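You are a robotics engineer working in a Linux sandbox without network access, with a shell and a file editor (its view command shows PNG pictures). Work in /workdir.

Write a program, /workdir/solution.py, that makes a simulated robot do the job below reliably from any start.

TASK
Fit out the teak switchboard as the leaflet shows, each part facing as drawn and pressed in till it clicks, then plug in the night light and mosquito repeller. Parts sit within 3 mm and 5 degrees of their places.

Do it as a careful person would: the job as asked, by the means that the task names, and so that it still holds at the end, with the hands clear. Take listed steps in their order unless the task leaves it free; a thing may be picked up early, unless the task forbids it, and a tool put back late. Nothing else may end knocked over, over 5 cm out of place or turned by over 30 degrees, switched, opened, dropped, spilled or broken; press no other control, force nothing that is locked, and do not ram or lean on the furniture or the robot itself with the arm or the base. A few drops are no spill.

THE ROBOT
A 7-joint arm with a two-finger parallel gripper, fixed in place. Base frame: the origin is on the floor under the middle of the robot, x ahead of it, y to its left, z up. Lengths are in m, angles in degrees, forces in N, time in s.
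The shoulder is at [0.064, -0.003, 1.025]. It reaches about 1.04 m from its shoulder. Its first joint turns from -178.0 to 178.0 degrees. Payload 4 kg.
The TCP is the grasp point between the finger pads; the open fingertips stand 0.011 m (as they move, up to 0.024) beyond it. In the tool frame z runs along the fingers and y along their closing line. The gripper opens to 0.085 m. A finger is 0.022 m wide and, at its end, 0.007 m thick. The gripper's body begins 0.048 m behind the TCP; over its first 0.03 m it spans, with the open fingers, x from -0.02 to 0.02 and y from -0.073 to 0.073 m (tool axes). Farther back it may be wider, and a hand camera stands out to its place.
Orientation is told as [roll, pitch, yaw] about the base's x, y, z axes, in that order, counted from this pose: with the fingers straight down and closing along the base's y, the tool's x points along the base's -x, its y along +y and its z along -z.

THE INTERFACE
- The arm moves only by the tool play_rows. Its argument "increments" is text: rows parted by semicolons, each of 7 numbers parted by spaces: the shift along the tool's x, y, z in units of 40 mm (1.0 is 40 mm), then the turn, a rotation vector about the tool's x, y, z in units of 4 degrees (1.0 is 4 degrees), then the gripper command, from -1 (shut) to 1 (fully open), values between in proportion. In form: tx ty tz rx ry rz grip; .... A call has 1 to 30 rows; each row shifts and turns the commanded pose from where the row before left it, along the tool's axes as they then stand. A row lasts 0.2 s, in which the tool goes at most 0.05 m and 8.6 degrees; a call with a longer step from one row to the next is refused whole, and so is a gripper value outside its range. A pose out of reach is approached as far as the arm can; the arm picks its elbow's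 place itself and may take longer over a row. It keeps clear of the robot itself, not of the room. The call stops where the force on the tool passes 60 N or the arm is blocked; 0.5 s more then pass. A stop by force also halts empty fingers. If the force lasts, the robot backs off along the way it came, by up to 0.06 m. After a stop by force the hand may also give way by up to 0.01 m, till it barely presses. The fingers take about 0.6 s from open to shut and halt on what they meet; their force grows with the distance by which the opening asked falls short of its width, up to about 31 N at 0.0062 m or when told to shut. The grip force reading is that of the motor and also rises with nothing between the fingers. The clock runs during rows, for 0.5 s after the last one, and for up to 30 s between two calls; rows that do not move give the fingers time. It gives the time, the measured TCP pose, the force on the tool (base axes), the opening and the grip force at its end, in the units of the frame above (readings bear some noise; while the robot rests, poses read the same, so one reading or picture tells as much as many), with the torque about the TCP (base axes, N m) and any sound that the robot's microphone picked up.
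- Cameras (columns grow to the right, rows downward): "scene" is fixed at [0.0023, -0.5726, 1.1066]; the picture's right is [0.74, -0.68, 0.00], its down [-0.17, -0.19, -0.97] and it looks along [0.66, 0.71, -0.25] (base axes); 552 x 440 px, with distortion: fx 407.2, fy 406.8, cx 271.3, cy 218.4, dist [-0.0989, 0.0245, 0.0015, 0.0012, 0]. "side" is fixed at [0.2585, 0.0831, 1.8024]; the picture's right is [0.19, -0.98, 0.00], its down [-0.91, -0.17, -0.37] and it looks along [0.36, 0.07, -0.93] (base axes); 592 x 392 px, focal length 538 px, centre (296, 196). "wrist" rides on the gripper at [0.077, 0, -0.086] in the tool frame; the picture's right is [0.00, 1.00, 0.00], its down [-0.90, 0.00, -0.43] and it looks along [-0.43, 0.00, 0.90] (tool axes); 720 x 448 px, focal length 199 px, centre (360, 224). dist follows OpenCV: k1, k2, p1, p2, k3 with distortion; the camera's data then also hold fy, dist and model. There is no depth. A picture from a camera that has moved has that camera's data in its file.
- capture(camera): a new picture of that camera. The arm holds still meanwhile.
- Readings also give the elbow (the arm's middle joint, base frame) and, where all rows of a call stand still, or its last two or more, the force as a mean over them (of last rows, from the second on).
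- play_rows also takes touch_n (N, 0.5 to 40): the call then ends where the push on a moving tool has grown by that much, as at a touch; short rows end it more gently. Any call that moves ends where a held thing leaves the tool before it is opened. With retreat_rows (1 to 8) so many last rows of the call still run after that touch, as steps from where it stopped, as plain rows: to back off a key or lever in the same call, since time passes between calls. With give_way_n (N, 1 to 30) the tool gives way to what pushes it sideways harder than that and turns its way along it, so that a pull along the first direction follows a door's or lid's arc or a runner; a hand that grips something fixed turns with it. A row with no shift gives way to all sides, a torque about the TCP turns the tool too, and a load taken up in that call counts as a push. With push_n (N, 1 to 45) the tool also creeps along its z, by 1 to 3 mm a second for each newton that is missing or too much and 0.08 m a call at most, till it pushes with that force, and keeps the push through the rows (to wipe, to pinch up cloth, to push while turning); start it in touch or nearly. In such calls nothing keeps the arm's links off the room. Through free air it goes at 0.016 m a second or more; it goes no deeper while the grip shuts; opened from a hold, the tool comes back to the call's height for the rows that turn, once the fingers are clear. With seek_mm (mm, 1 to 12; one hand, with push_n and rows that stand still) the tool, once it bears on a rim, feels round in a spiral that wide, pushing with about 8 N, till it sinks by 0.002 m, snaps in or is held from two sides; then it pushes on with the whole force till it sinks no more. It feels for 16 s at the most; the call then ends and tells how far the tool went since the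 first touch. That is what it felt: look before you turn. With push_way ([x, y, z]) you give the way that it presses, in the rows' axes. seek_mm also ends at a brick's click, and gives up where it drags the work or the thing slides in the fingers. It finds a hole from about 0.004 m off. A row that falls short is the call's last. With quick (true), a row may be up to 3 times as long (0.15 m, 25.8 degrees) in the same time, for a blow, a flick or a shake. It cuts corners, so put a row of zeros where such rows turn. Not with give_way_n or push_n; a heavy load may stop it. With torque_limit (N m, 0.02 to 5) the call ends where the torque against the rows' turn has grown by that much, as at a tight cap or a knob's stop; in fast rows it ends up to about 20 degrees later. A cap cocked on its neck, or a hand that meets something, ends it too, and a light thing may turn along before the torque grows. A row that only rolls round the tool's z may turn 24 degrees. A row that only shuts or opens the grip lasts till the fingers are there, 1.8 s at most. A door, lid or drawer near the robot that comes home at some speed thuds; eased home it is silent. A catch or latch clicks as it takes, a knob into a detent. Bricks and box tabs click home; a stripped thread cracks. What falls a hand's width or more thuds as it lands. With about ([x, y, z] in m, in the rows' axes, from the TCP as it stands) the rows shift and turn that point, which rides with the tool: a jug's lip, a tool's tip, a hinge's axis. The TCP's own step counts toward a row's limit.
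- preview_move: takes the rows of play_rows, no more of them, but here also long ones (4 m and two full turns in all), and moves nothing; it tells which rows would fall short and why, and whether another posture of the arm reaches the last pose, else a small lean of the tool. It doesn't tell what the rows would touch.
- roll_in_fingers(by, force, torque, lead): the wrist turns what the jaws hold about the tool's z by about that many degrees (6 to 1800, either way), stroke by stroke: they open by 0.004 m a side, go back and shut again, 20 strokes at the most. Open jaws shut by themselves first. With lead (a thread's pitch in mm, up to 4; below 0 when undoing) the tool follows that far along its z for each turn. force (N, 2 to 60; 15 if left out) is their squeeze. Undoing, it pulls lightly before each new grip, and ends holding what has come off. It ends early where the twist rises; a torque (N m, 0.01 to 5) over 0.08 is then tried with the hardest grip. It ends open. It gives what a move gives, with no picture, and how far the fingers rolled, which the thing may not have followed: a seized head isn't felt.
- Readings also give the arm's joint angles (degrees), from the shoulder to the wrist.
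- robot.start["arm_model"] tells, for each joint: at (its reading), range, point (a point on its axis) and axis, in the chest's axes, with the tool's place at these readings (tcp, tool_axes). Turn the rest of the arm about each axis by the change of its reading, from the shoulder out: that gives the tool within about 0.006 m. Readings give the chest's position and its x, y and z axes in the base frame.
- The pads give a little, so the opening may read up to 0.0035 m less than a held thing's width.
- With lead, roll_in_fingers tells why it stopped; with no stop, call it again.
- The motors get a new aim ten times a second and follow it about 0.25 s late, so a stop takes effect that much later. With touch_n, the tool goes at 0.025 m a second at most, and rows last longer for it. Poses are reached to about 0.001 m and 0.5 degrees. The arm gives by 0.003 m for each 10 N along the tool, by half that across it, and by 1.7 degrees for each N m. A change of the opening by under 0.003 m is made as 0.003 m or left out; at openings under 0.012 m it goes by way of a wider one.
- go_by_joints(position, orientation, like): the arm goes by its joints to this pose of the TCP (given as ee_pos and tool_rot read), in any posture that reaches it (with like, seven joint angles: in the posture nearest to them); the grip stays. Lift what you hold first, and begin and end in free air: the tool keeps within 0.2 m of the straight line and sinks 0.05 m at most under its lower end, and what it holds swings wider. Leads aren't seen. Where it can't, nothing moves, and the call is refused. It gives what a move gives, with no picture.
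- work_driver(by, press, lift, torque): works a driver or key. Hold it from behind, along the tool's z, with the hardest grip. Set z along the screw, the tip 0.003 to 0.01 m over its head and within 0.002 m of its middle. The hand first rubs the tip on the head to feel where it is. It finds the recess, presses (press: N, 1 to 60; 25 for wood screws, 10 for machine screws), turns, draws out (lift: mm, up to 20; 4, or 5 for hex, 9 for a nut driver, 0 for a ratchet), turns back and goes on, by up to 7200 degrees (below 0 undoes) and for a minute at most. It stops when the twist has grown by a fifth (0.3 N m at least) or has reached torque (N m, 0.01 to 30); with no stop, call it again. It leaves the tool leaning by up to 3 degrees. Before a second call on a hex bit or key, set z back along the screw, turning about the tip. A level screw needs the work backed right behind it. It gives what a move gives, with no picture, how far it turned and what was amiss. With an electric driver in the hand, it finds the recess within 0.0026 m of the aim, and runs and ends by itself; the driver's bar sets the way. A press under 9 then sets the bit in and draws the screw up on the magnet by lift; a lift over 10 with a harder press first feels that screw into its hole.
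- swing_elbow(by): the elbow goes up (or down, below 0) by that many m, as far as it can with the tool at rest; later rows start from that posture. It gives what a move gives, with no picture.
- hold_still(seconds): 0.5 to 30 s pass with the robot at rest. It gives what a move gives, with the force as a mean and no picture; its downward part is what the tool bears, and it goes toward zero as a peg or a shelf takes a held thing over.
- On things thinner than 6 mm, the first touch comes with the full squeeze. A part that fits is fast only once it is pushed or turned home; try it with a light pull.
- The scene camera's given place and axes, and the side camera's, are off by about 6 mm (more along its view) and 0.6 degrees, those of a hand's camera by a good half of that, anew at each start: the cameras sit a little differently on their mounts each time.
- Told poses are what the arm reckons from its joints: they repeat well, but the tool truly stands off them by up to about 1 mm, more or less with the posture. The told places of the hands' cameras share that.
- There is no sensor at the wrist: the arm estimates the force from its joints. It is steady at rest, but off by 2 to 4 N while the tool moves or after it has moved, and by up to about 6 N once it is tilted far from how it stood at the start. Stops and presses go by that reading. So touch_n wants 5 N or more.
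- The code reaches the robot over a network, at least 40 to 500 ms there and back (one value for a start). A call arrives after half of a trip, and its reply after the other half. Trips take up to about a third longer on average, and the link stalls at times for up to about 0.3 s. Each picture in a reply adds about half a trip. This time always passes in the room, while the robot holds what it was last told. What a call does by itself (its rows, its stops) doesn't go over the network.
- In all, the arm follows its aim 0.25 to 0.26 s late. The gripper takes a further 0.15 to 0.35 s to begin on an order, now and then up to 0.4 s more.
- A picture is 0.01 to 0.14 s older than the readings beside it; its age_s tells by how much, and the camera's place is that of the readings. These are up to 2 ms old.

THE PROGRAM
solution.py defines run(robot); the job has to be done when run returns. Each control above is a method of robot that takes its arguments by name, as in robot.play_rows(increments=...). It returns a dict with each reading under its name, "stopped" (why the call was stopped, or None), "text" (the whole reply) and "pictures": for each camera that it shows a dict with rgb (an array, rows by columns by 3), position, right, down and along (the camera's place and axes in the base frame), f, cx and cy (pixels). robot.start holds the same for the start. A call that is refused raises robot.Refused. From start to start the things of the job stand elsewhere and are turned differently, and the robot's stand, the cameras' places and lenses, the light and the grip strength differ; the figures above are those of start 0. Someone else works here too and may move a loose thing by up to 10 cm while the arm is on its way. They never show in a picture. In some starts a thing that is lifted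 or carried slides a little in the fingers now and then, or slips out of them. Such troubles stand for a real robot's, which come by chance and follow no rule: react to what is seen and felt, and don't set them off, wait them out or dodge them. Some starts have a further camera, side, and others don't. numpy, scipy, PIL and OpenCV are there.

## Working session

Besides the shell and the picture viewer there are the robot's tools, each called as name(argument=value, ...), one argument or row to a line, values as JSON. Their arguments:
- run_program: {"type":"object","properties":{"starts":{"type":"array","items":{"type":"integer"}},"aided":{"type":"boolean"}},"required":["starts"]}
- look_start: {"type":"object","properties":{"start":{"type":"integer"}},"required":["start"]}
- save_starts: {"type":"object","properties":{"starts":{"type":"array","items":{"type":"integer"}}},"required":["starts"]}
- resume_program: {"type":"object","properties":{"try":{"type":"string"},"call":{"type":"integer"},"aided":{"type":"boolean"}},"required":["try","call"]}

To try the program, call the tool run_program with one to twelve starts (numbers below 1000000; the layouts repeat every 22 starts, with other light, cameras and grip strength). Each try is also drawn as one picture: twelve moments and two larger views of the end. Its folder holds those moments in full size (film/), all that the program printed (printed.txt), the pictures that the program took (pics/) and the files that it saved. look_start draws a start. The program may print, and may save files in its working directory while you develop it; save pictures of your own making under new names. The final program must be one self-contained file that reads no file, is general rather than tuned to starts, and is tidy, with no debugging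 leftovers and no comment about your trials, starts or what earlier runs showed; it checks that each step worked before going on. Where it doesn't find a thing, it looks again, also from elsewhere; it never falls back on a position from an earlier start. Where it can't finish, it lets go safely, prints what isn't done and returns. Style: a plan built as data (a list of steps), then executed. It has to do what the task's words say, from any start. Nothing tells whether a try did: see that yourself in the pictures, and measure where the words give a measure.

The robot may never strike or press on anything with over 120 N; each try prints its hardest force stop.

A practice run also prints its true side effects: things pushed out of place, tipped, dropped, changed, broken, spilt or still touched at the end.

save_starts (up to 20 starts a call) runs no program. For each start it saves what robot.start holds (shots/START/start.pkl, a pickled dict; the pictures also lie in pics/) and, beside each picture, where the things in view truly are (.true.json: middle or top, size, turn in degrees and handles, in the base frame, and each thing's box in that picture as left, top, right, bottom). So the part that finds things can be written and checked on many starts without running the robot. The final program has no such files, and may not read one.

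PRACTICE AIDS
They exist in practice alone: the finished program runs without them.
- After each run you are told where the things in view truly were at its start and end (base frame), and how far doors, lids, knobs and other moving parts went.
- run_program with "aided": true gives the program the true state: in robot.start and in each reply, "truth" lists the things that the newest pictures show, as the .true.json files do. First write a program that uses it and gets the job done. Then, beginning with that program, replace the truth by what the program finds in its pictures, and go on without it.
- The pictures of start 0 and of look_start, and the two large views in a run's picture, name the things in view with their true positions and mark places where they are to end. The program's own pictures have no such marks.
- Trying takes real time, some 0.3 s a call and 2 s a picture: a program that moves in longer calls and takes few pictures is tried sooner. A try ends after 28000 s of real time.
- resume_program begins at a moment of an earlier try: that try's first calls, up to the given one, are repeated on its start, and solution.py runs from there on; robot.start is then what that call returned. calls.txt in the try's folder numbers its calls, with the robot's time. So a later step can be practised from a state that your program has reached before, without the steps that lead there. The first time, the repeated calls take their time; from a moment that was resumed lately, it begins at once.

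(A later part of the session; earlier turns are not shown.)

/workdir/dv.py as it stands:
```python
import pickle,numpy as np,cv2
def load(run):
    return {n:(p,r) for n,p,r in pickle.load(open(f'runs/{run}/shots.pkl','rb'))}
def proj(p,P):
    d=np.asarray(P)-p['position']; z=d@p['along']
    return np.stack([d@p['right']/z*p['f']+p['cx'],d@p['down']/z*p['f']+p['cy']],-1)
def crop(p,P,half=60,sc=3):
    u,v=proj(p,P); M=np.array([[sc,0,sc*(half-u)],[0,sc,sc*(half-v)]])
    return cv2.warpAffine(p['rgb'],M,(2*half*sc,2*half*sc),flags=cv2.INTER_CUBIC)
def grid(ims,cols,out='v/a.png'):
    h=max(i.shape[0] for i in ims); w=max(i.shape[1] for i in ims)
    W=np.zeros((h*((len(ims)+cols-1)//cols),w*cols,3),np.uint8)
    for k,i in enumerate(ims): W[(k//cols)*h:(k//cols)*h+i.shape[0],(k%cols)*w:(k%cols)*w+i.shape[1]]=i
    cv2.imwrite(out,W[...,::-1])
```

View /workdir/v/a.png

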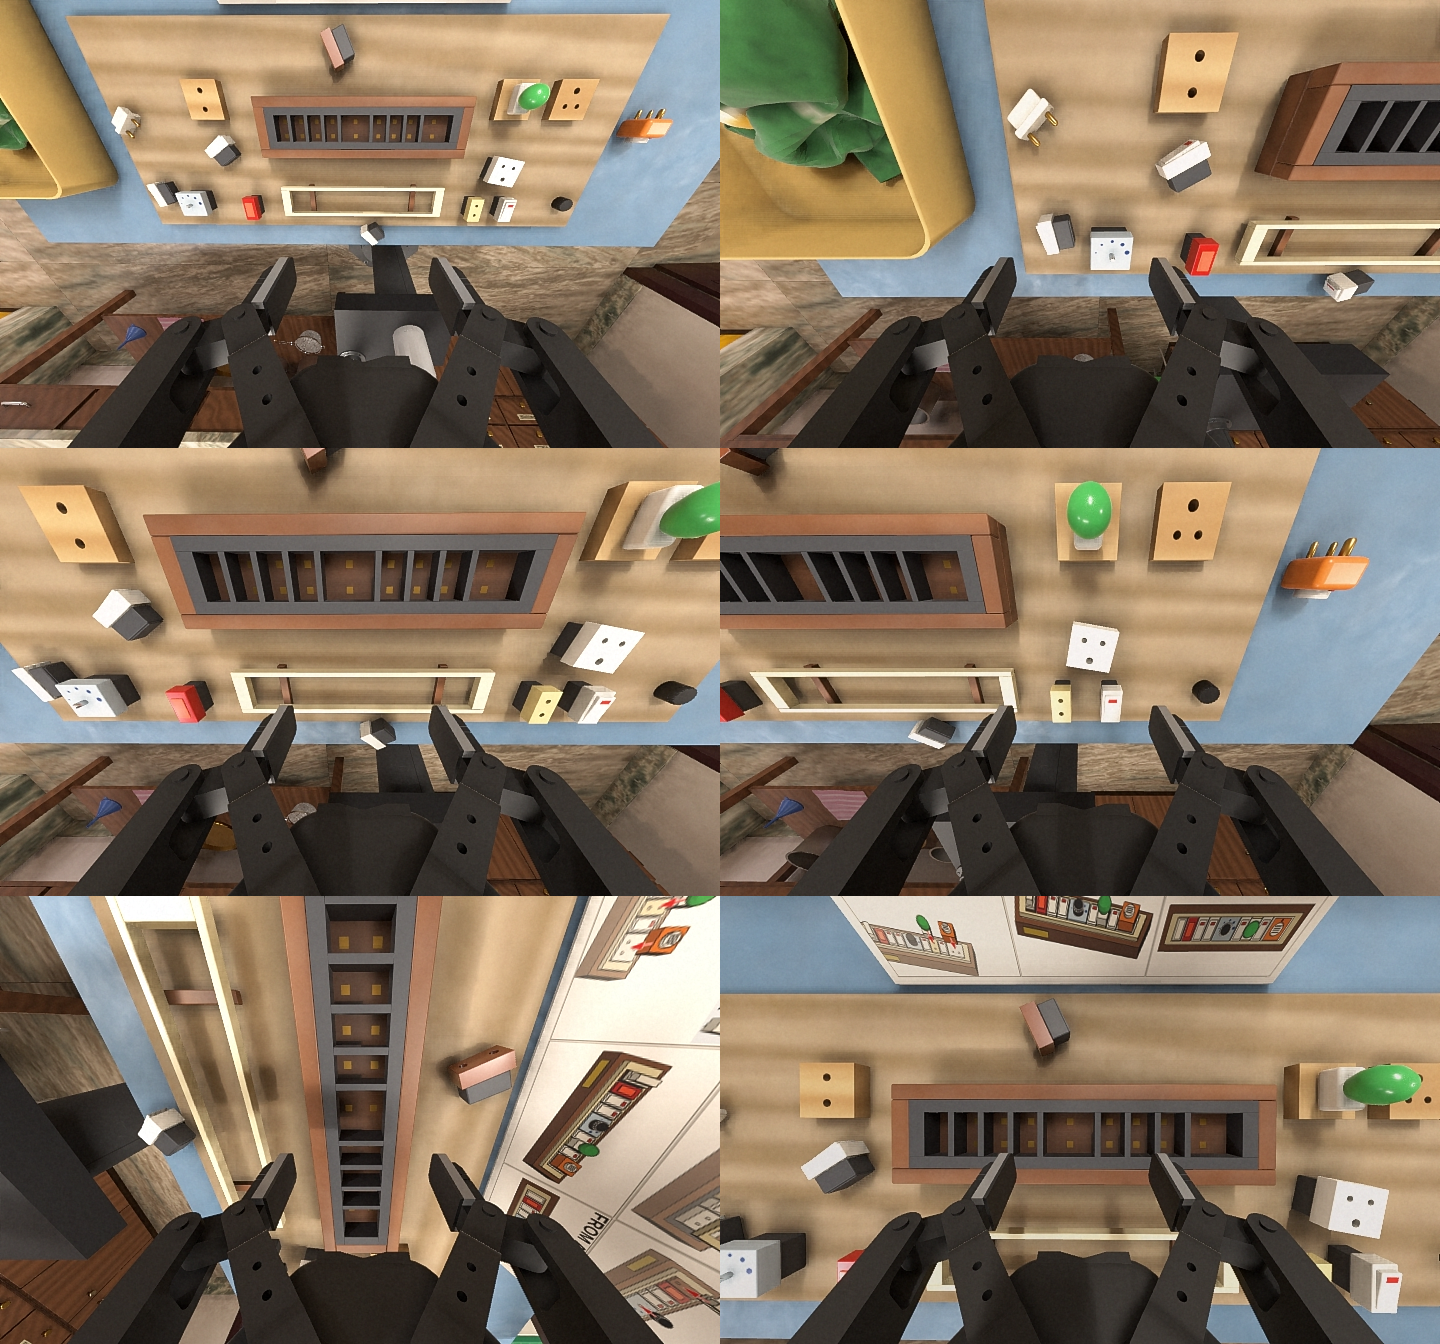

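```bash
cd /workdir; cat >> dv.py <<'E'
def look(p,P,half=0.04,n=230):
    "virtual camera aimed at P"
    P=np.asarray(P,float); d=P-p['position']; D=np.linalg.norm(d); a=d/D
    r=np.cross(a,[0,0,1.]); r=r/np.linalg.norm(r) if np.linalg.norm(r)>.05 else p['right']-a*(p['right']@a); r/=np.linalg.norm(r); dn=np.cross(a,r)
    t=(np.arange(n)-n/2)/(n/2)*half
    Q=P+t[None,:,None]*r+t[:,None,None]*dn
    uv=proj(p,Q).astype('f')
    return cv2.remap(p['rgb'],uv[...,0],uv[...,1],cv2.INTER_CUBIC)
def truths(S):
    T={}
    for n,(p,r) in S.items():
        for t in r.get('truth',[]): T[(t['name'],round(t['centre'][0],2),round(t['centre'][1],2))]=t
    return list(T.values())
def target(S,n):
    p,r=S[n]; c=[t for t in truths(S) if t['name'].startswith(n.split('_')[0].rstrip('0123456789'))]
    q=p['position']+p['along']*0.12
    return min(c,key=lambda t:np.linalg.norm(np.array(t['centre'])-q))
E
python3 -c "
from dv import *
S=load('006_start11')
ns=[n for n in S if '_' in n]
grid([look(S[n][0],target(S,n)['centre']) for n in ns],8)
S=load('006_start8')
ns=[n for n in S if '_' in n and n[:4] in ('nigh','mosq','porc','fuse','indi','regu')]
print(ns)
grid([look(S[n][0],target(S,n)['centre'],n=300) for n in ns],6,'v/b.png')
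"
```

```text
['fuse4_0', 'fuse4_1', 'fuse4_2', 'fuse4_3', 'indicator5_0', 'indicator5_1', 'indicator5_2', 'indicator5_3', 'porcelain9_0', 'porcelain9_1', 'porcelain9_2', 'porcelain9_3', 'regulator10_0', 'regulator10_1', 'regulator10_2', 'regulator10_3', 'night11_0', 'night11_1', 'night11_2', 'night11_3', 'mosquito12_0', 'mosquito12_1', 'mosquito12_2', 'mosquito12_3']
```

View /workdir/v/a.png

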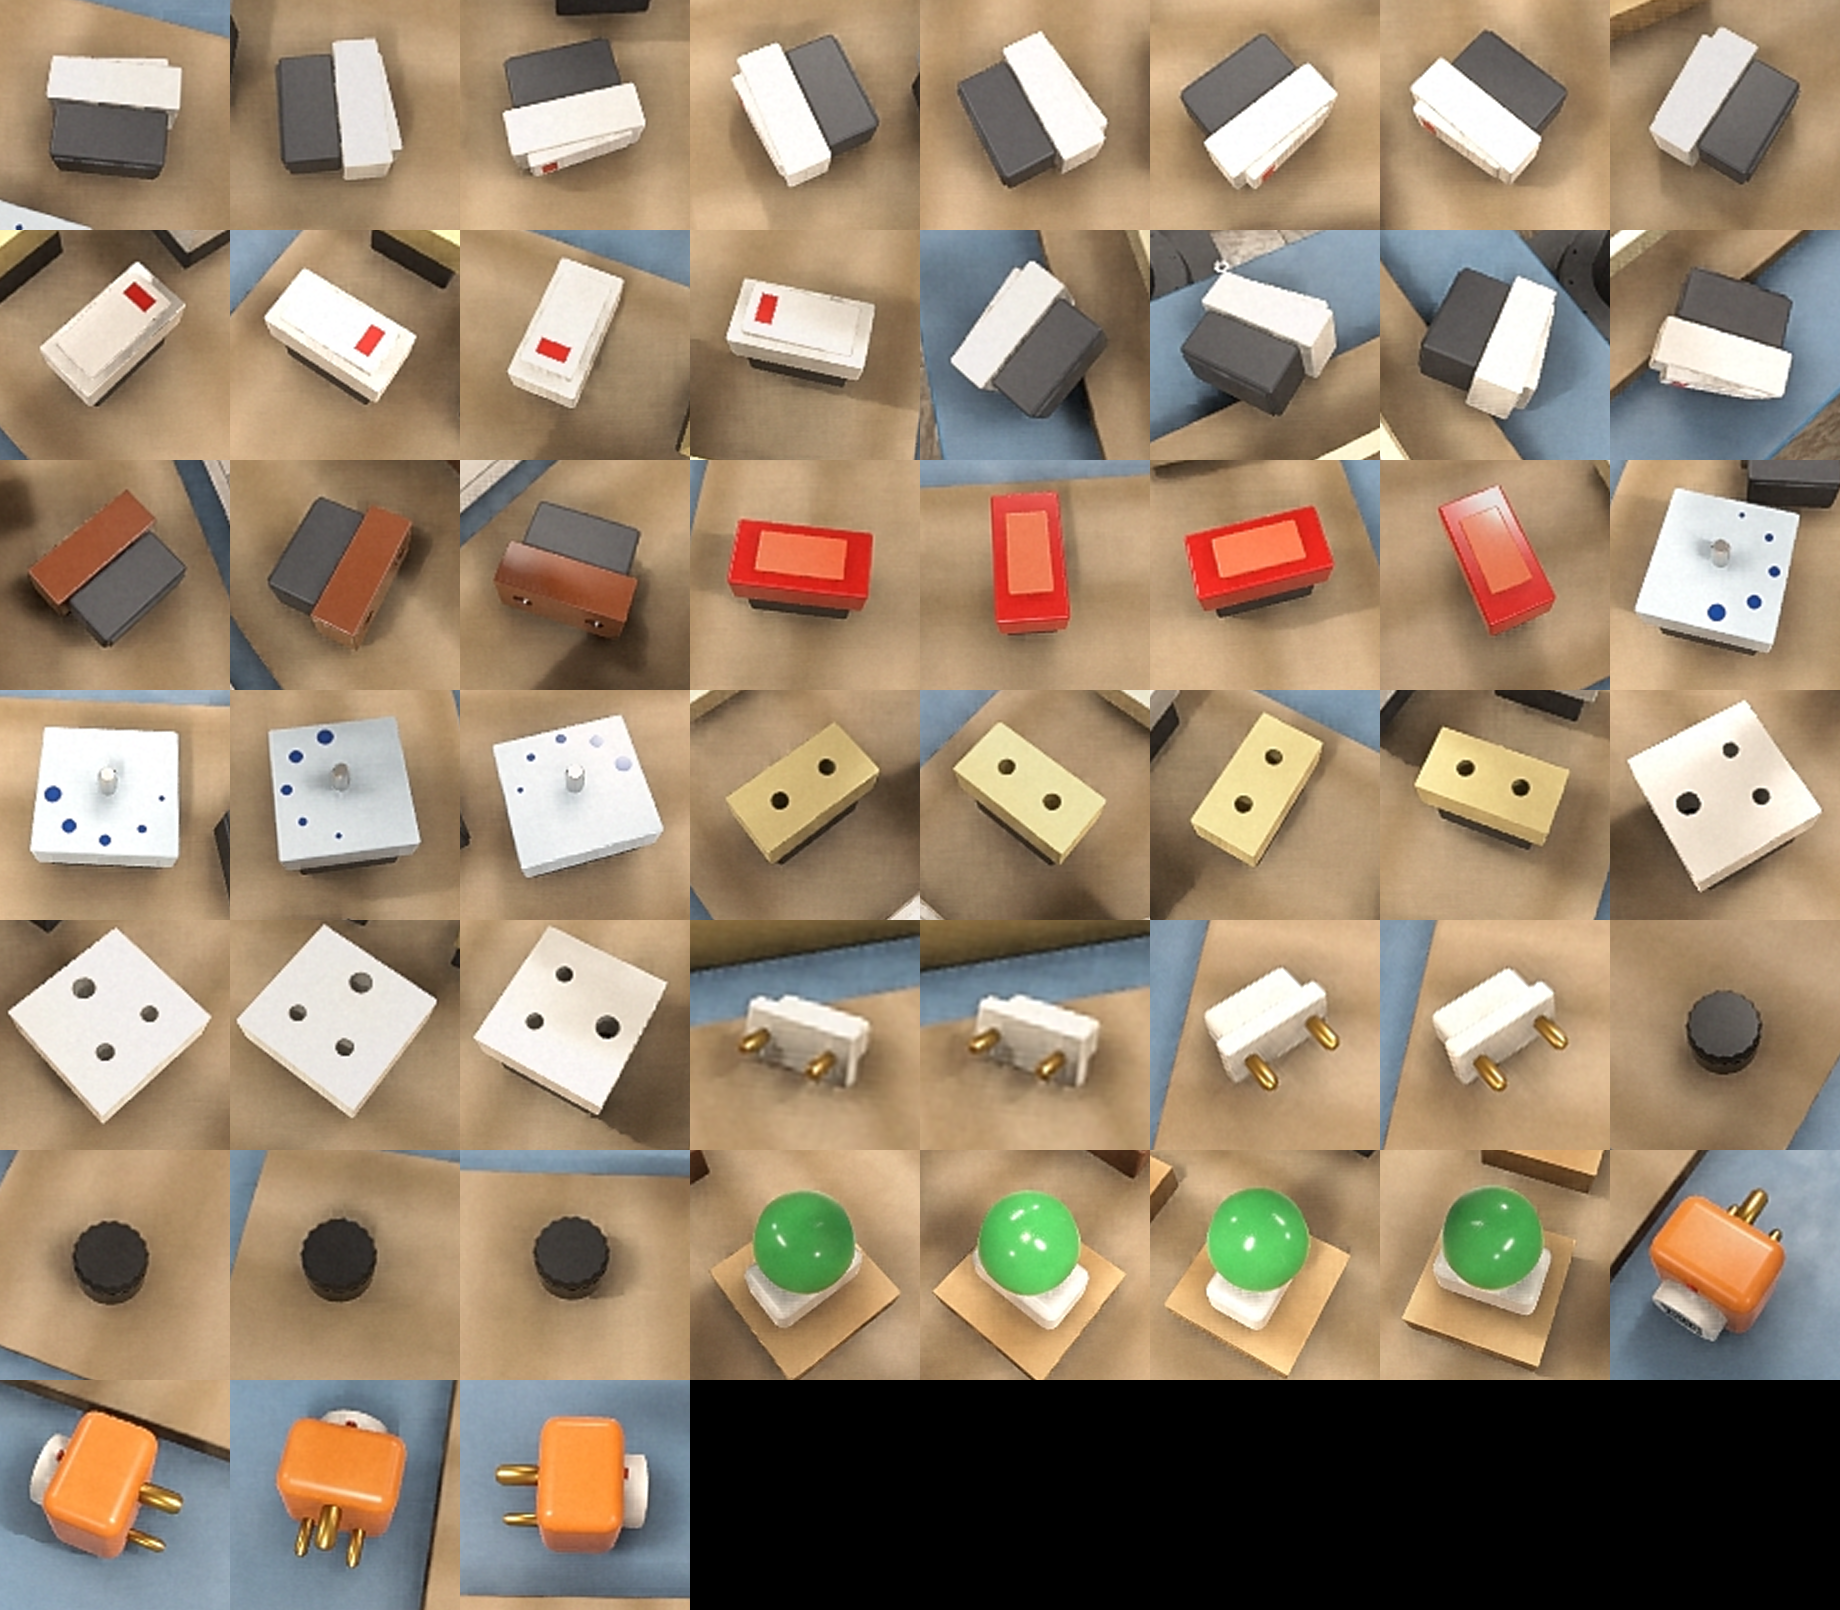

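View /workdir/v/b.png

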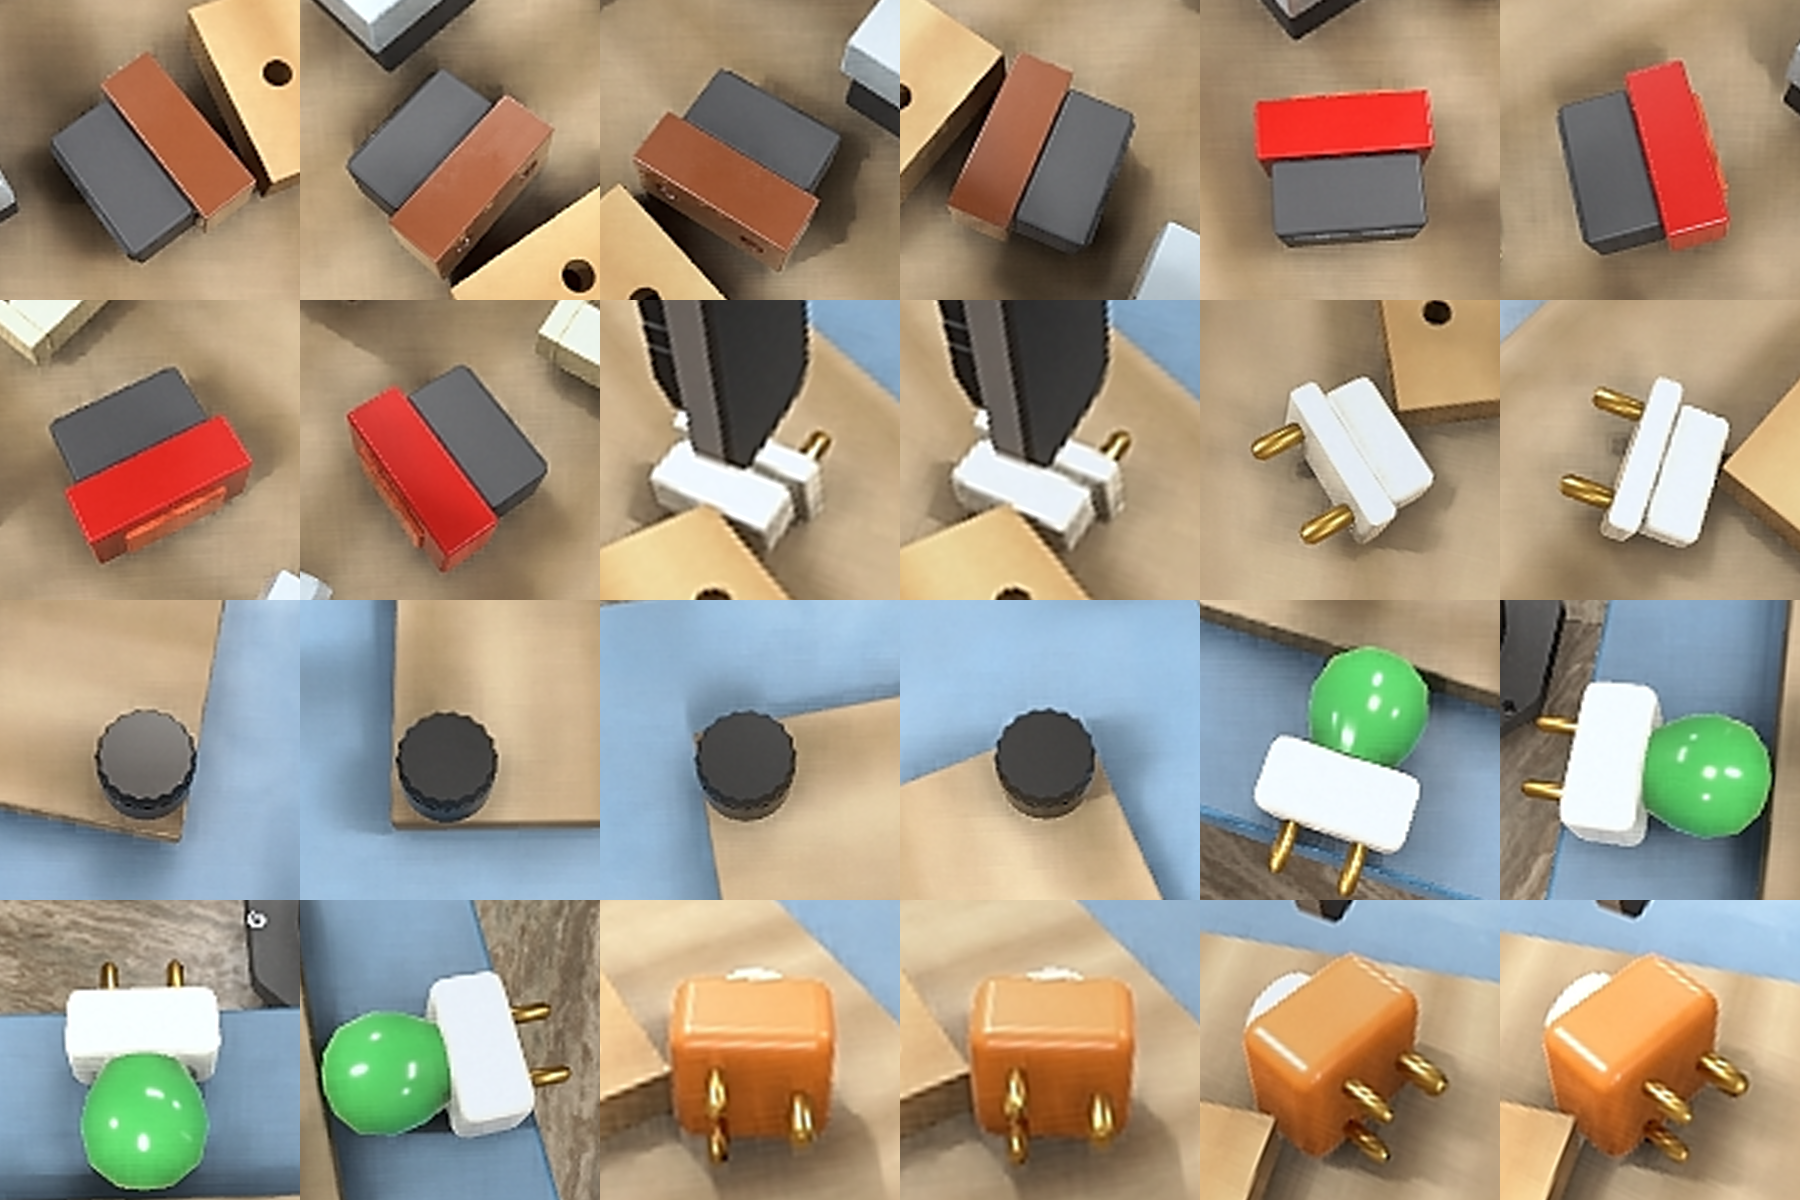

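```bash
cd /workdir; cat >> dv.py <<'E'
def ortho(p,o,ex,ey,w,h,res):
    U,V=np.meshgrid(np.arange(-w,w,res),np.arange(h,-h,-res))
    uv=proj(p,np.asarray(o)+U[...,None]*np.asarray(ex)+V[...,None]*np.asarray(ey)).astype('f')
    return cv2.remap(p['rgb'],uv[...,0],uv[...,1],cv2.INTER_CUBIC)
E
python3 -c "
from dv import *
S=load('006_start11')
ims=[ortho(S[n][0],[0.617,0.14,0.791],[0,-1,0],[1,0,0],0.18,0.05,0.0002) for n in ['case7','case2']]
ims.append(ortho(S['sv3'][0],[0.487,0.14,0.767],[0,-1,0],[1,0,0],0.18,0.04,0.0002))
grid(ims,1)
"
```

```text
(no output)
```

View /workdir/v/a.png

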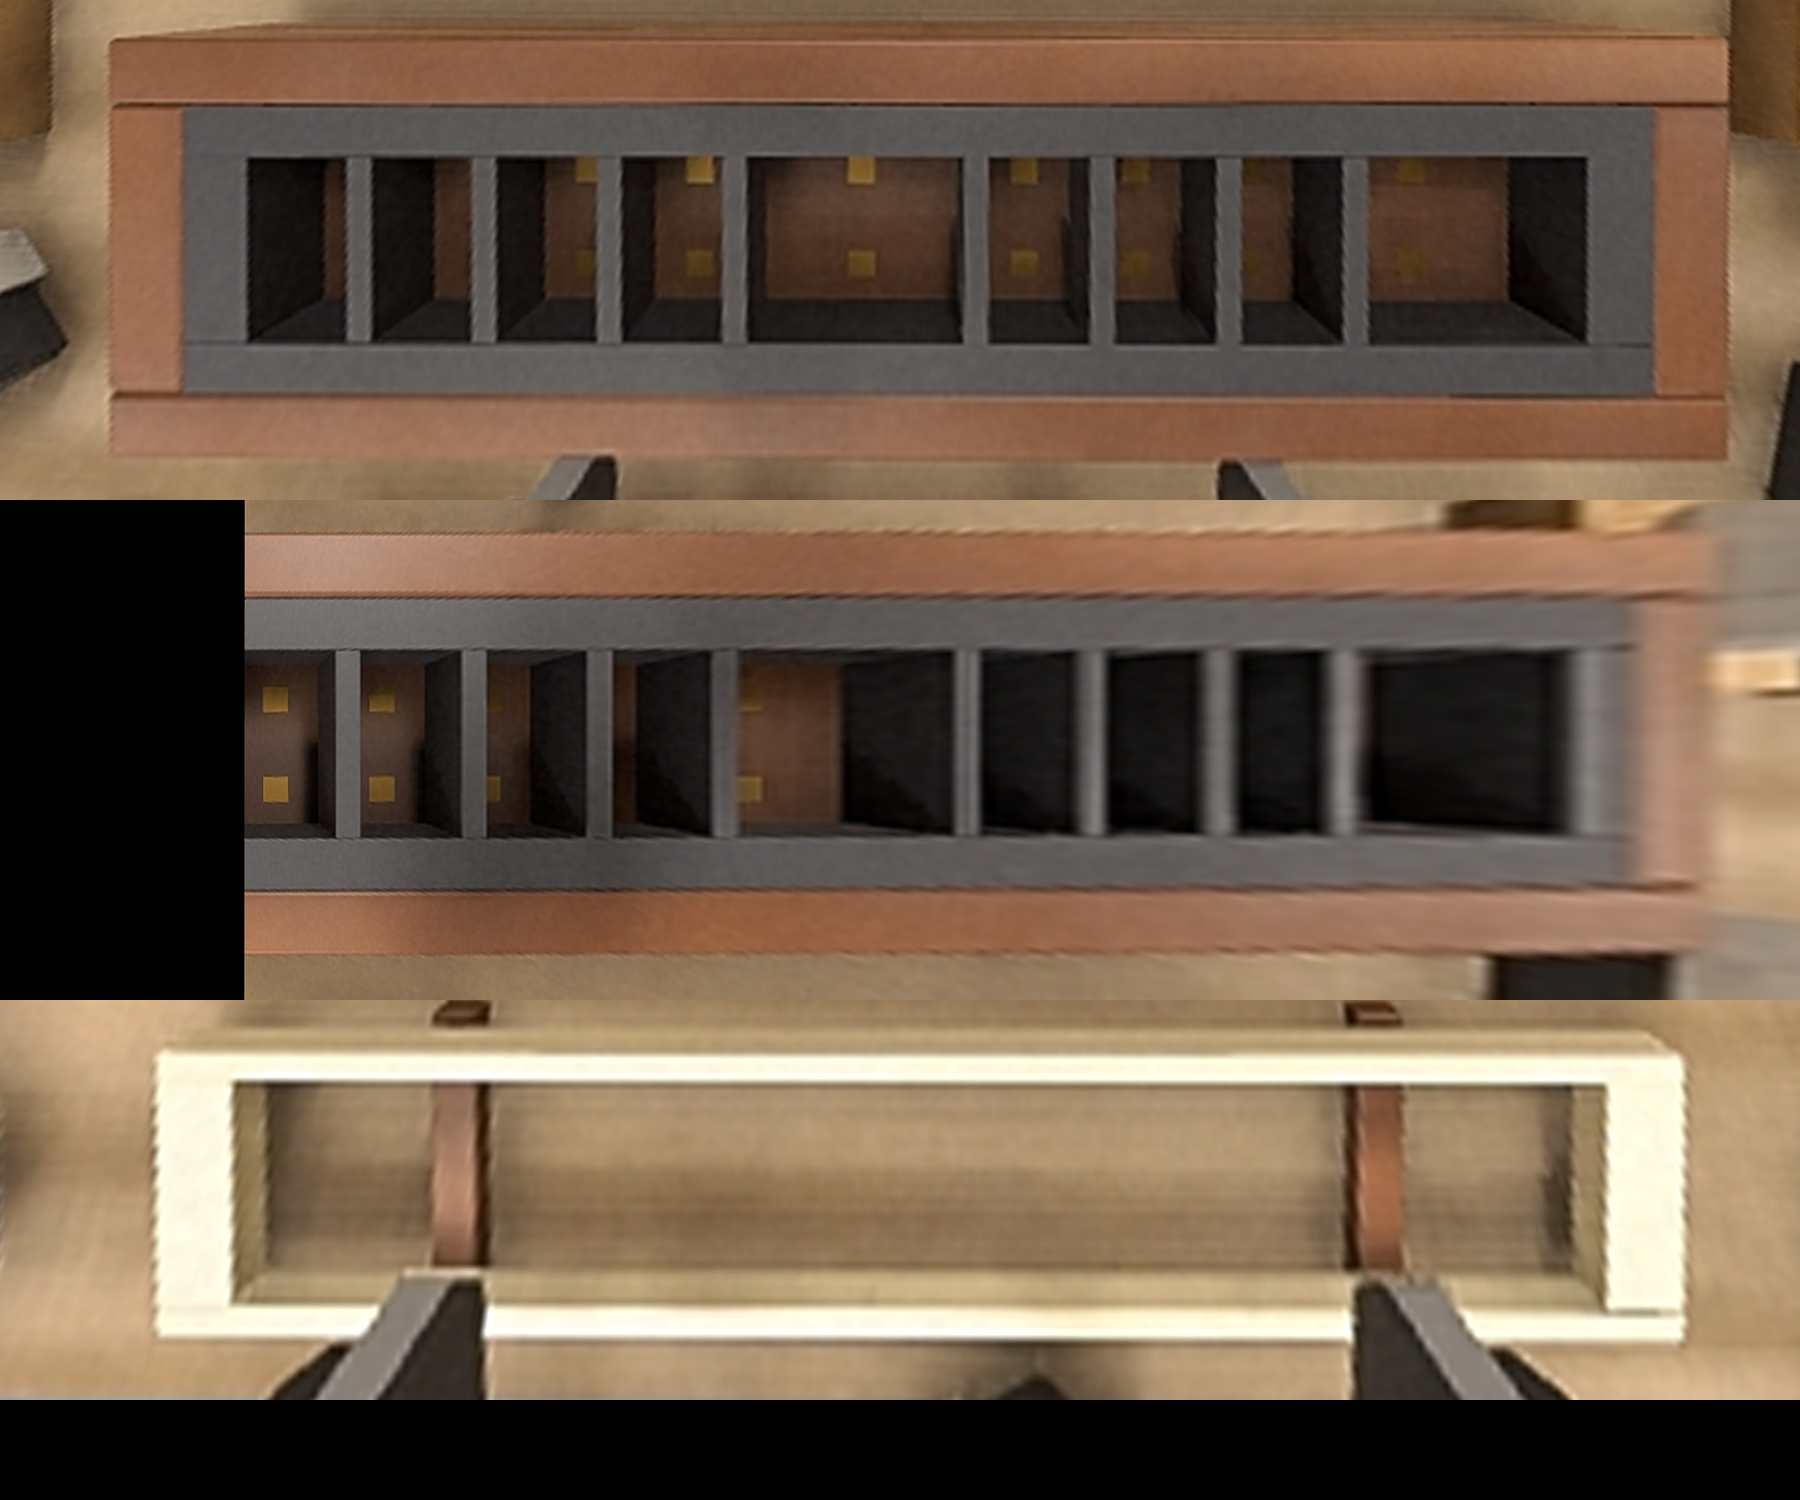

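```bash
cd /workdir; cat > t1.py <<'E'
from dv import *
import json,glob
ims=[];lf=[]
for s in range(22):
    st=pickle.load(open(f'shots/{s}/start.pkl','rb'))
    T=[t for f in glob.glob(f'shots/{s}/pics/*.true.json') for t in json.load(open(f))['things']]
    fr=[t for t in T if t['name']=='cover frame'][0]
    a=np.radians(fr['yaw']); ex=np.array([np.cos(a),np.sin(a),0]); ey=np.array([-np.sin(a),np.cos(a),0])
    c=np.array(fr['centre'])+0.13*ey; c[2]=0.747
    im=ortho(st['pictures']['side'],c,ex,ey,0.7,0.3,0.003); ims.append(im)
    t=np.radians(33.5); up=ey*np.sin(t)+np.array([0,0,np.cos(t)])
    o=c+0.167*ey+[0,0,-0.012]+up*0.1
    lf.append(ortho(st['pictures']['side'],o,ex,up,0.24,0.11,0.001))
grid(ims,4); grid(lf,4,'v/b.png')
E
python3 t1.py
```

```text
(no output)
```

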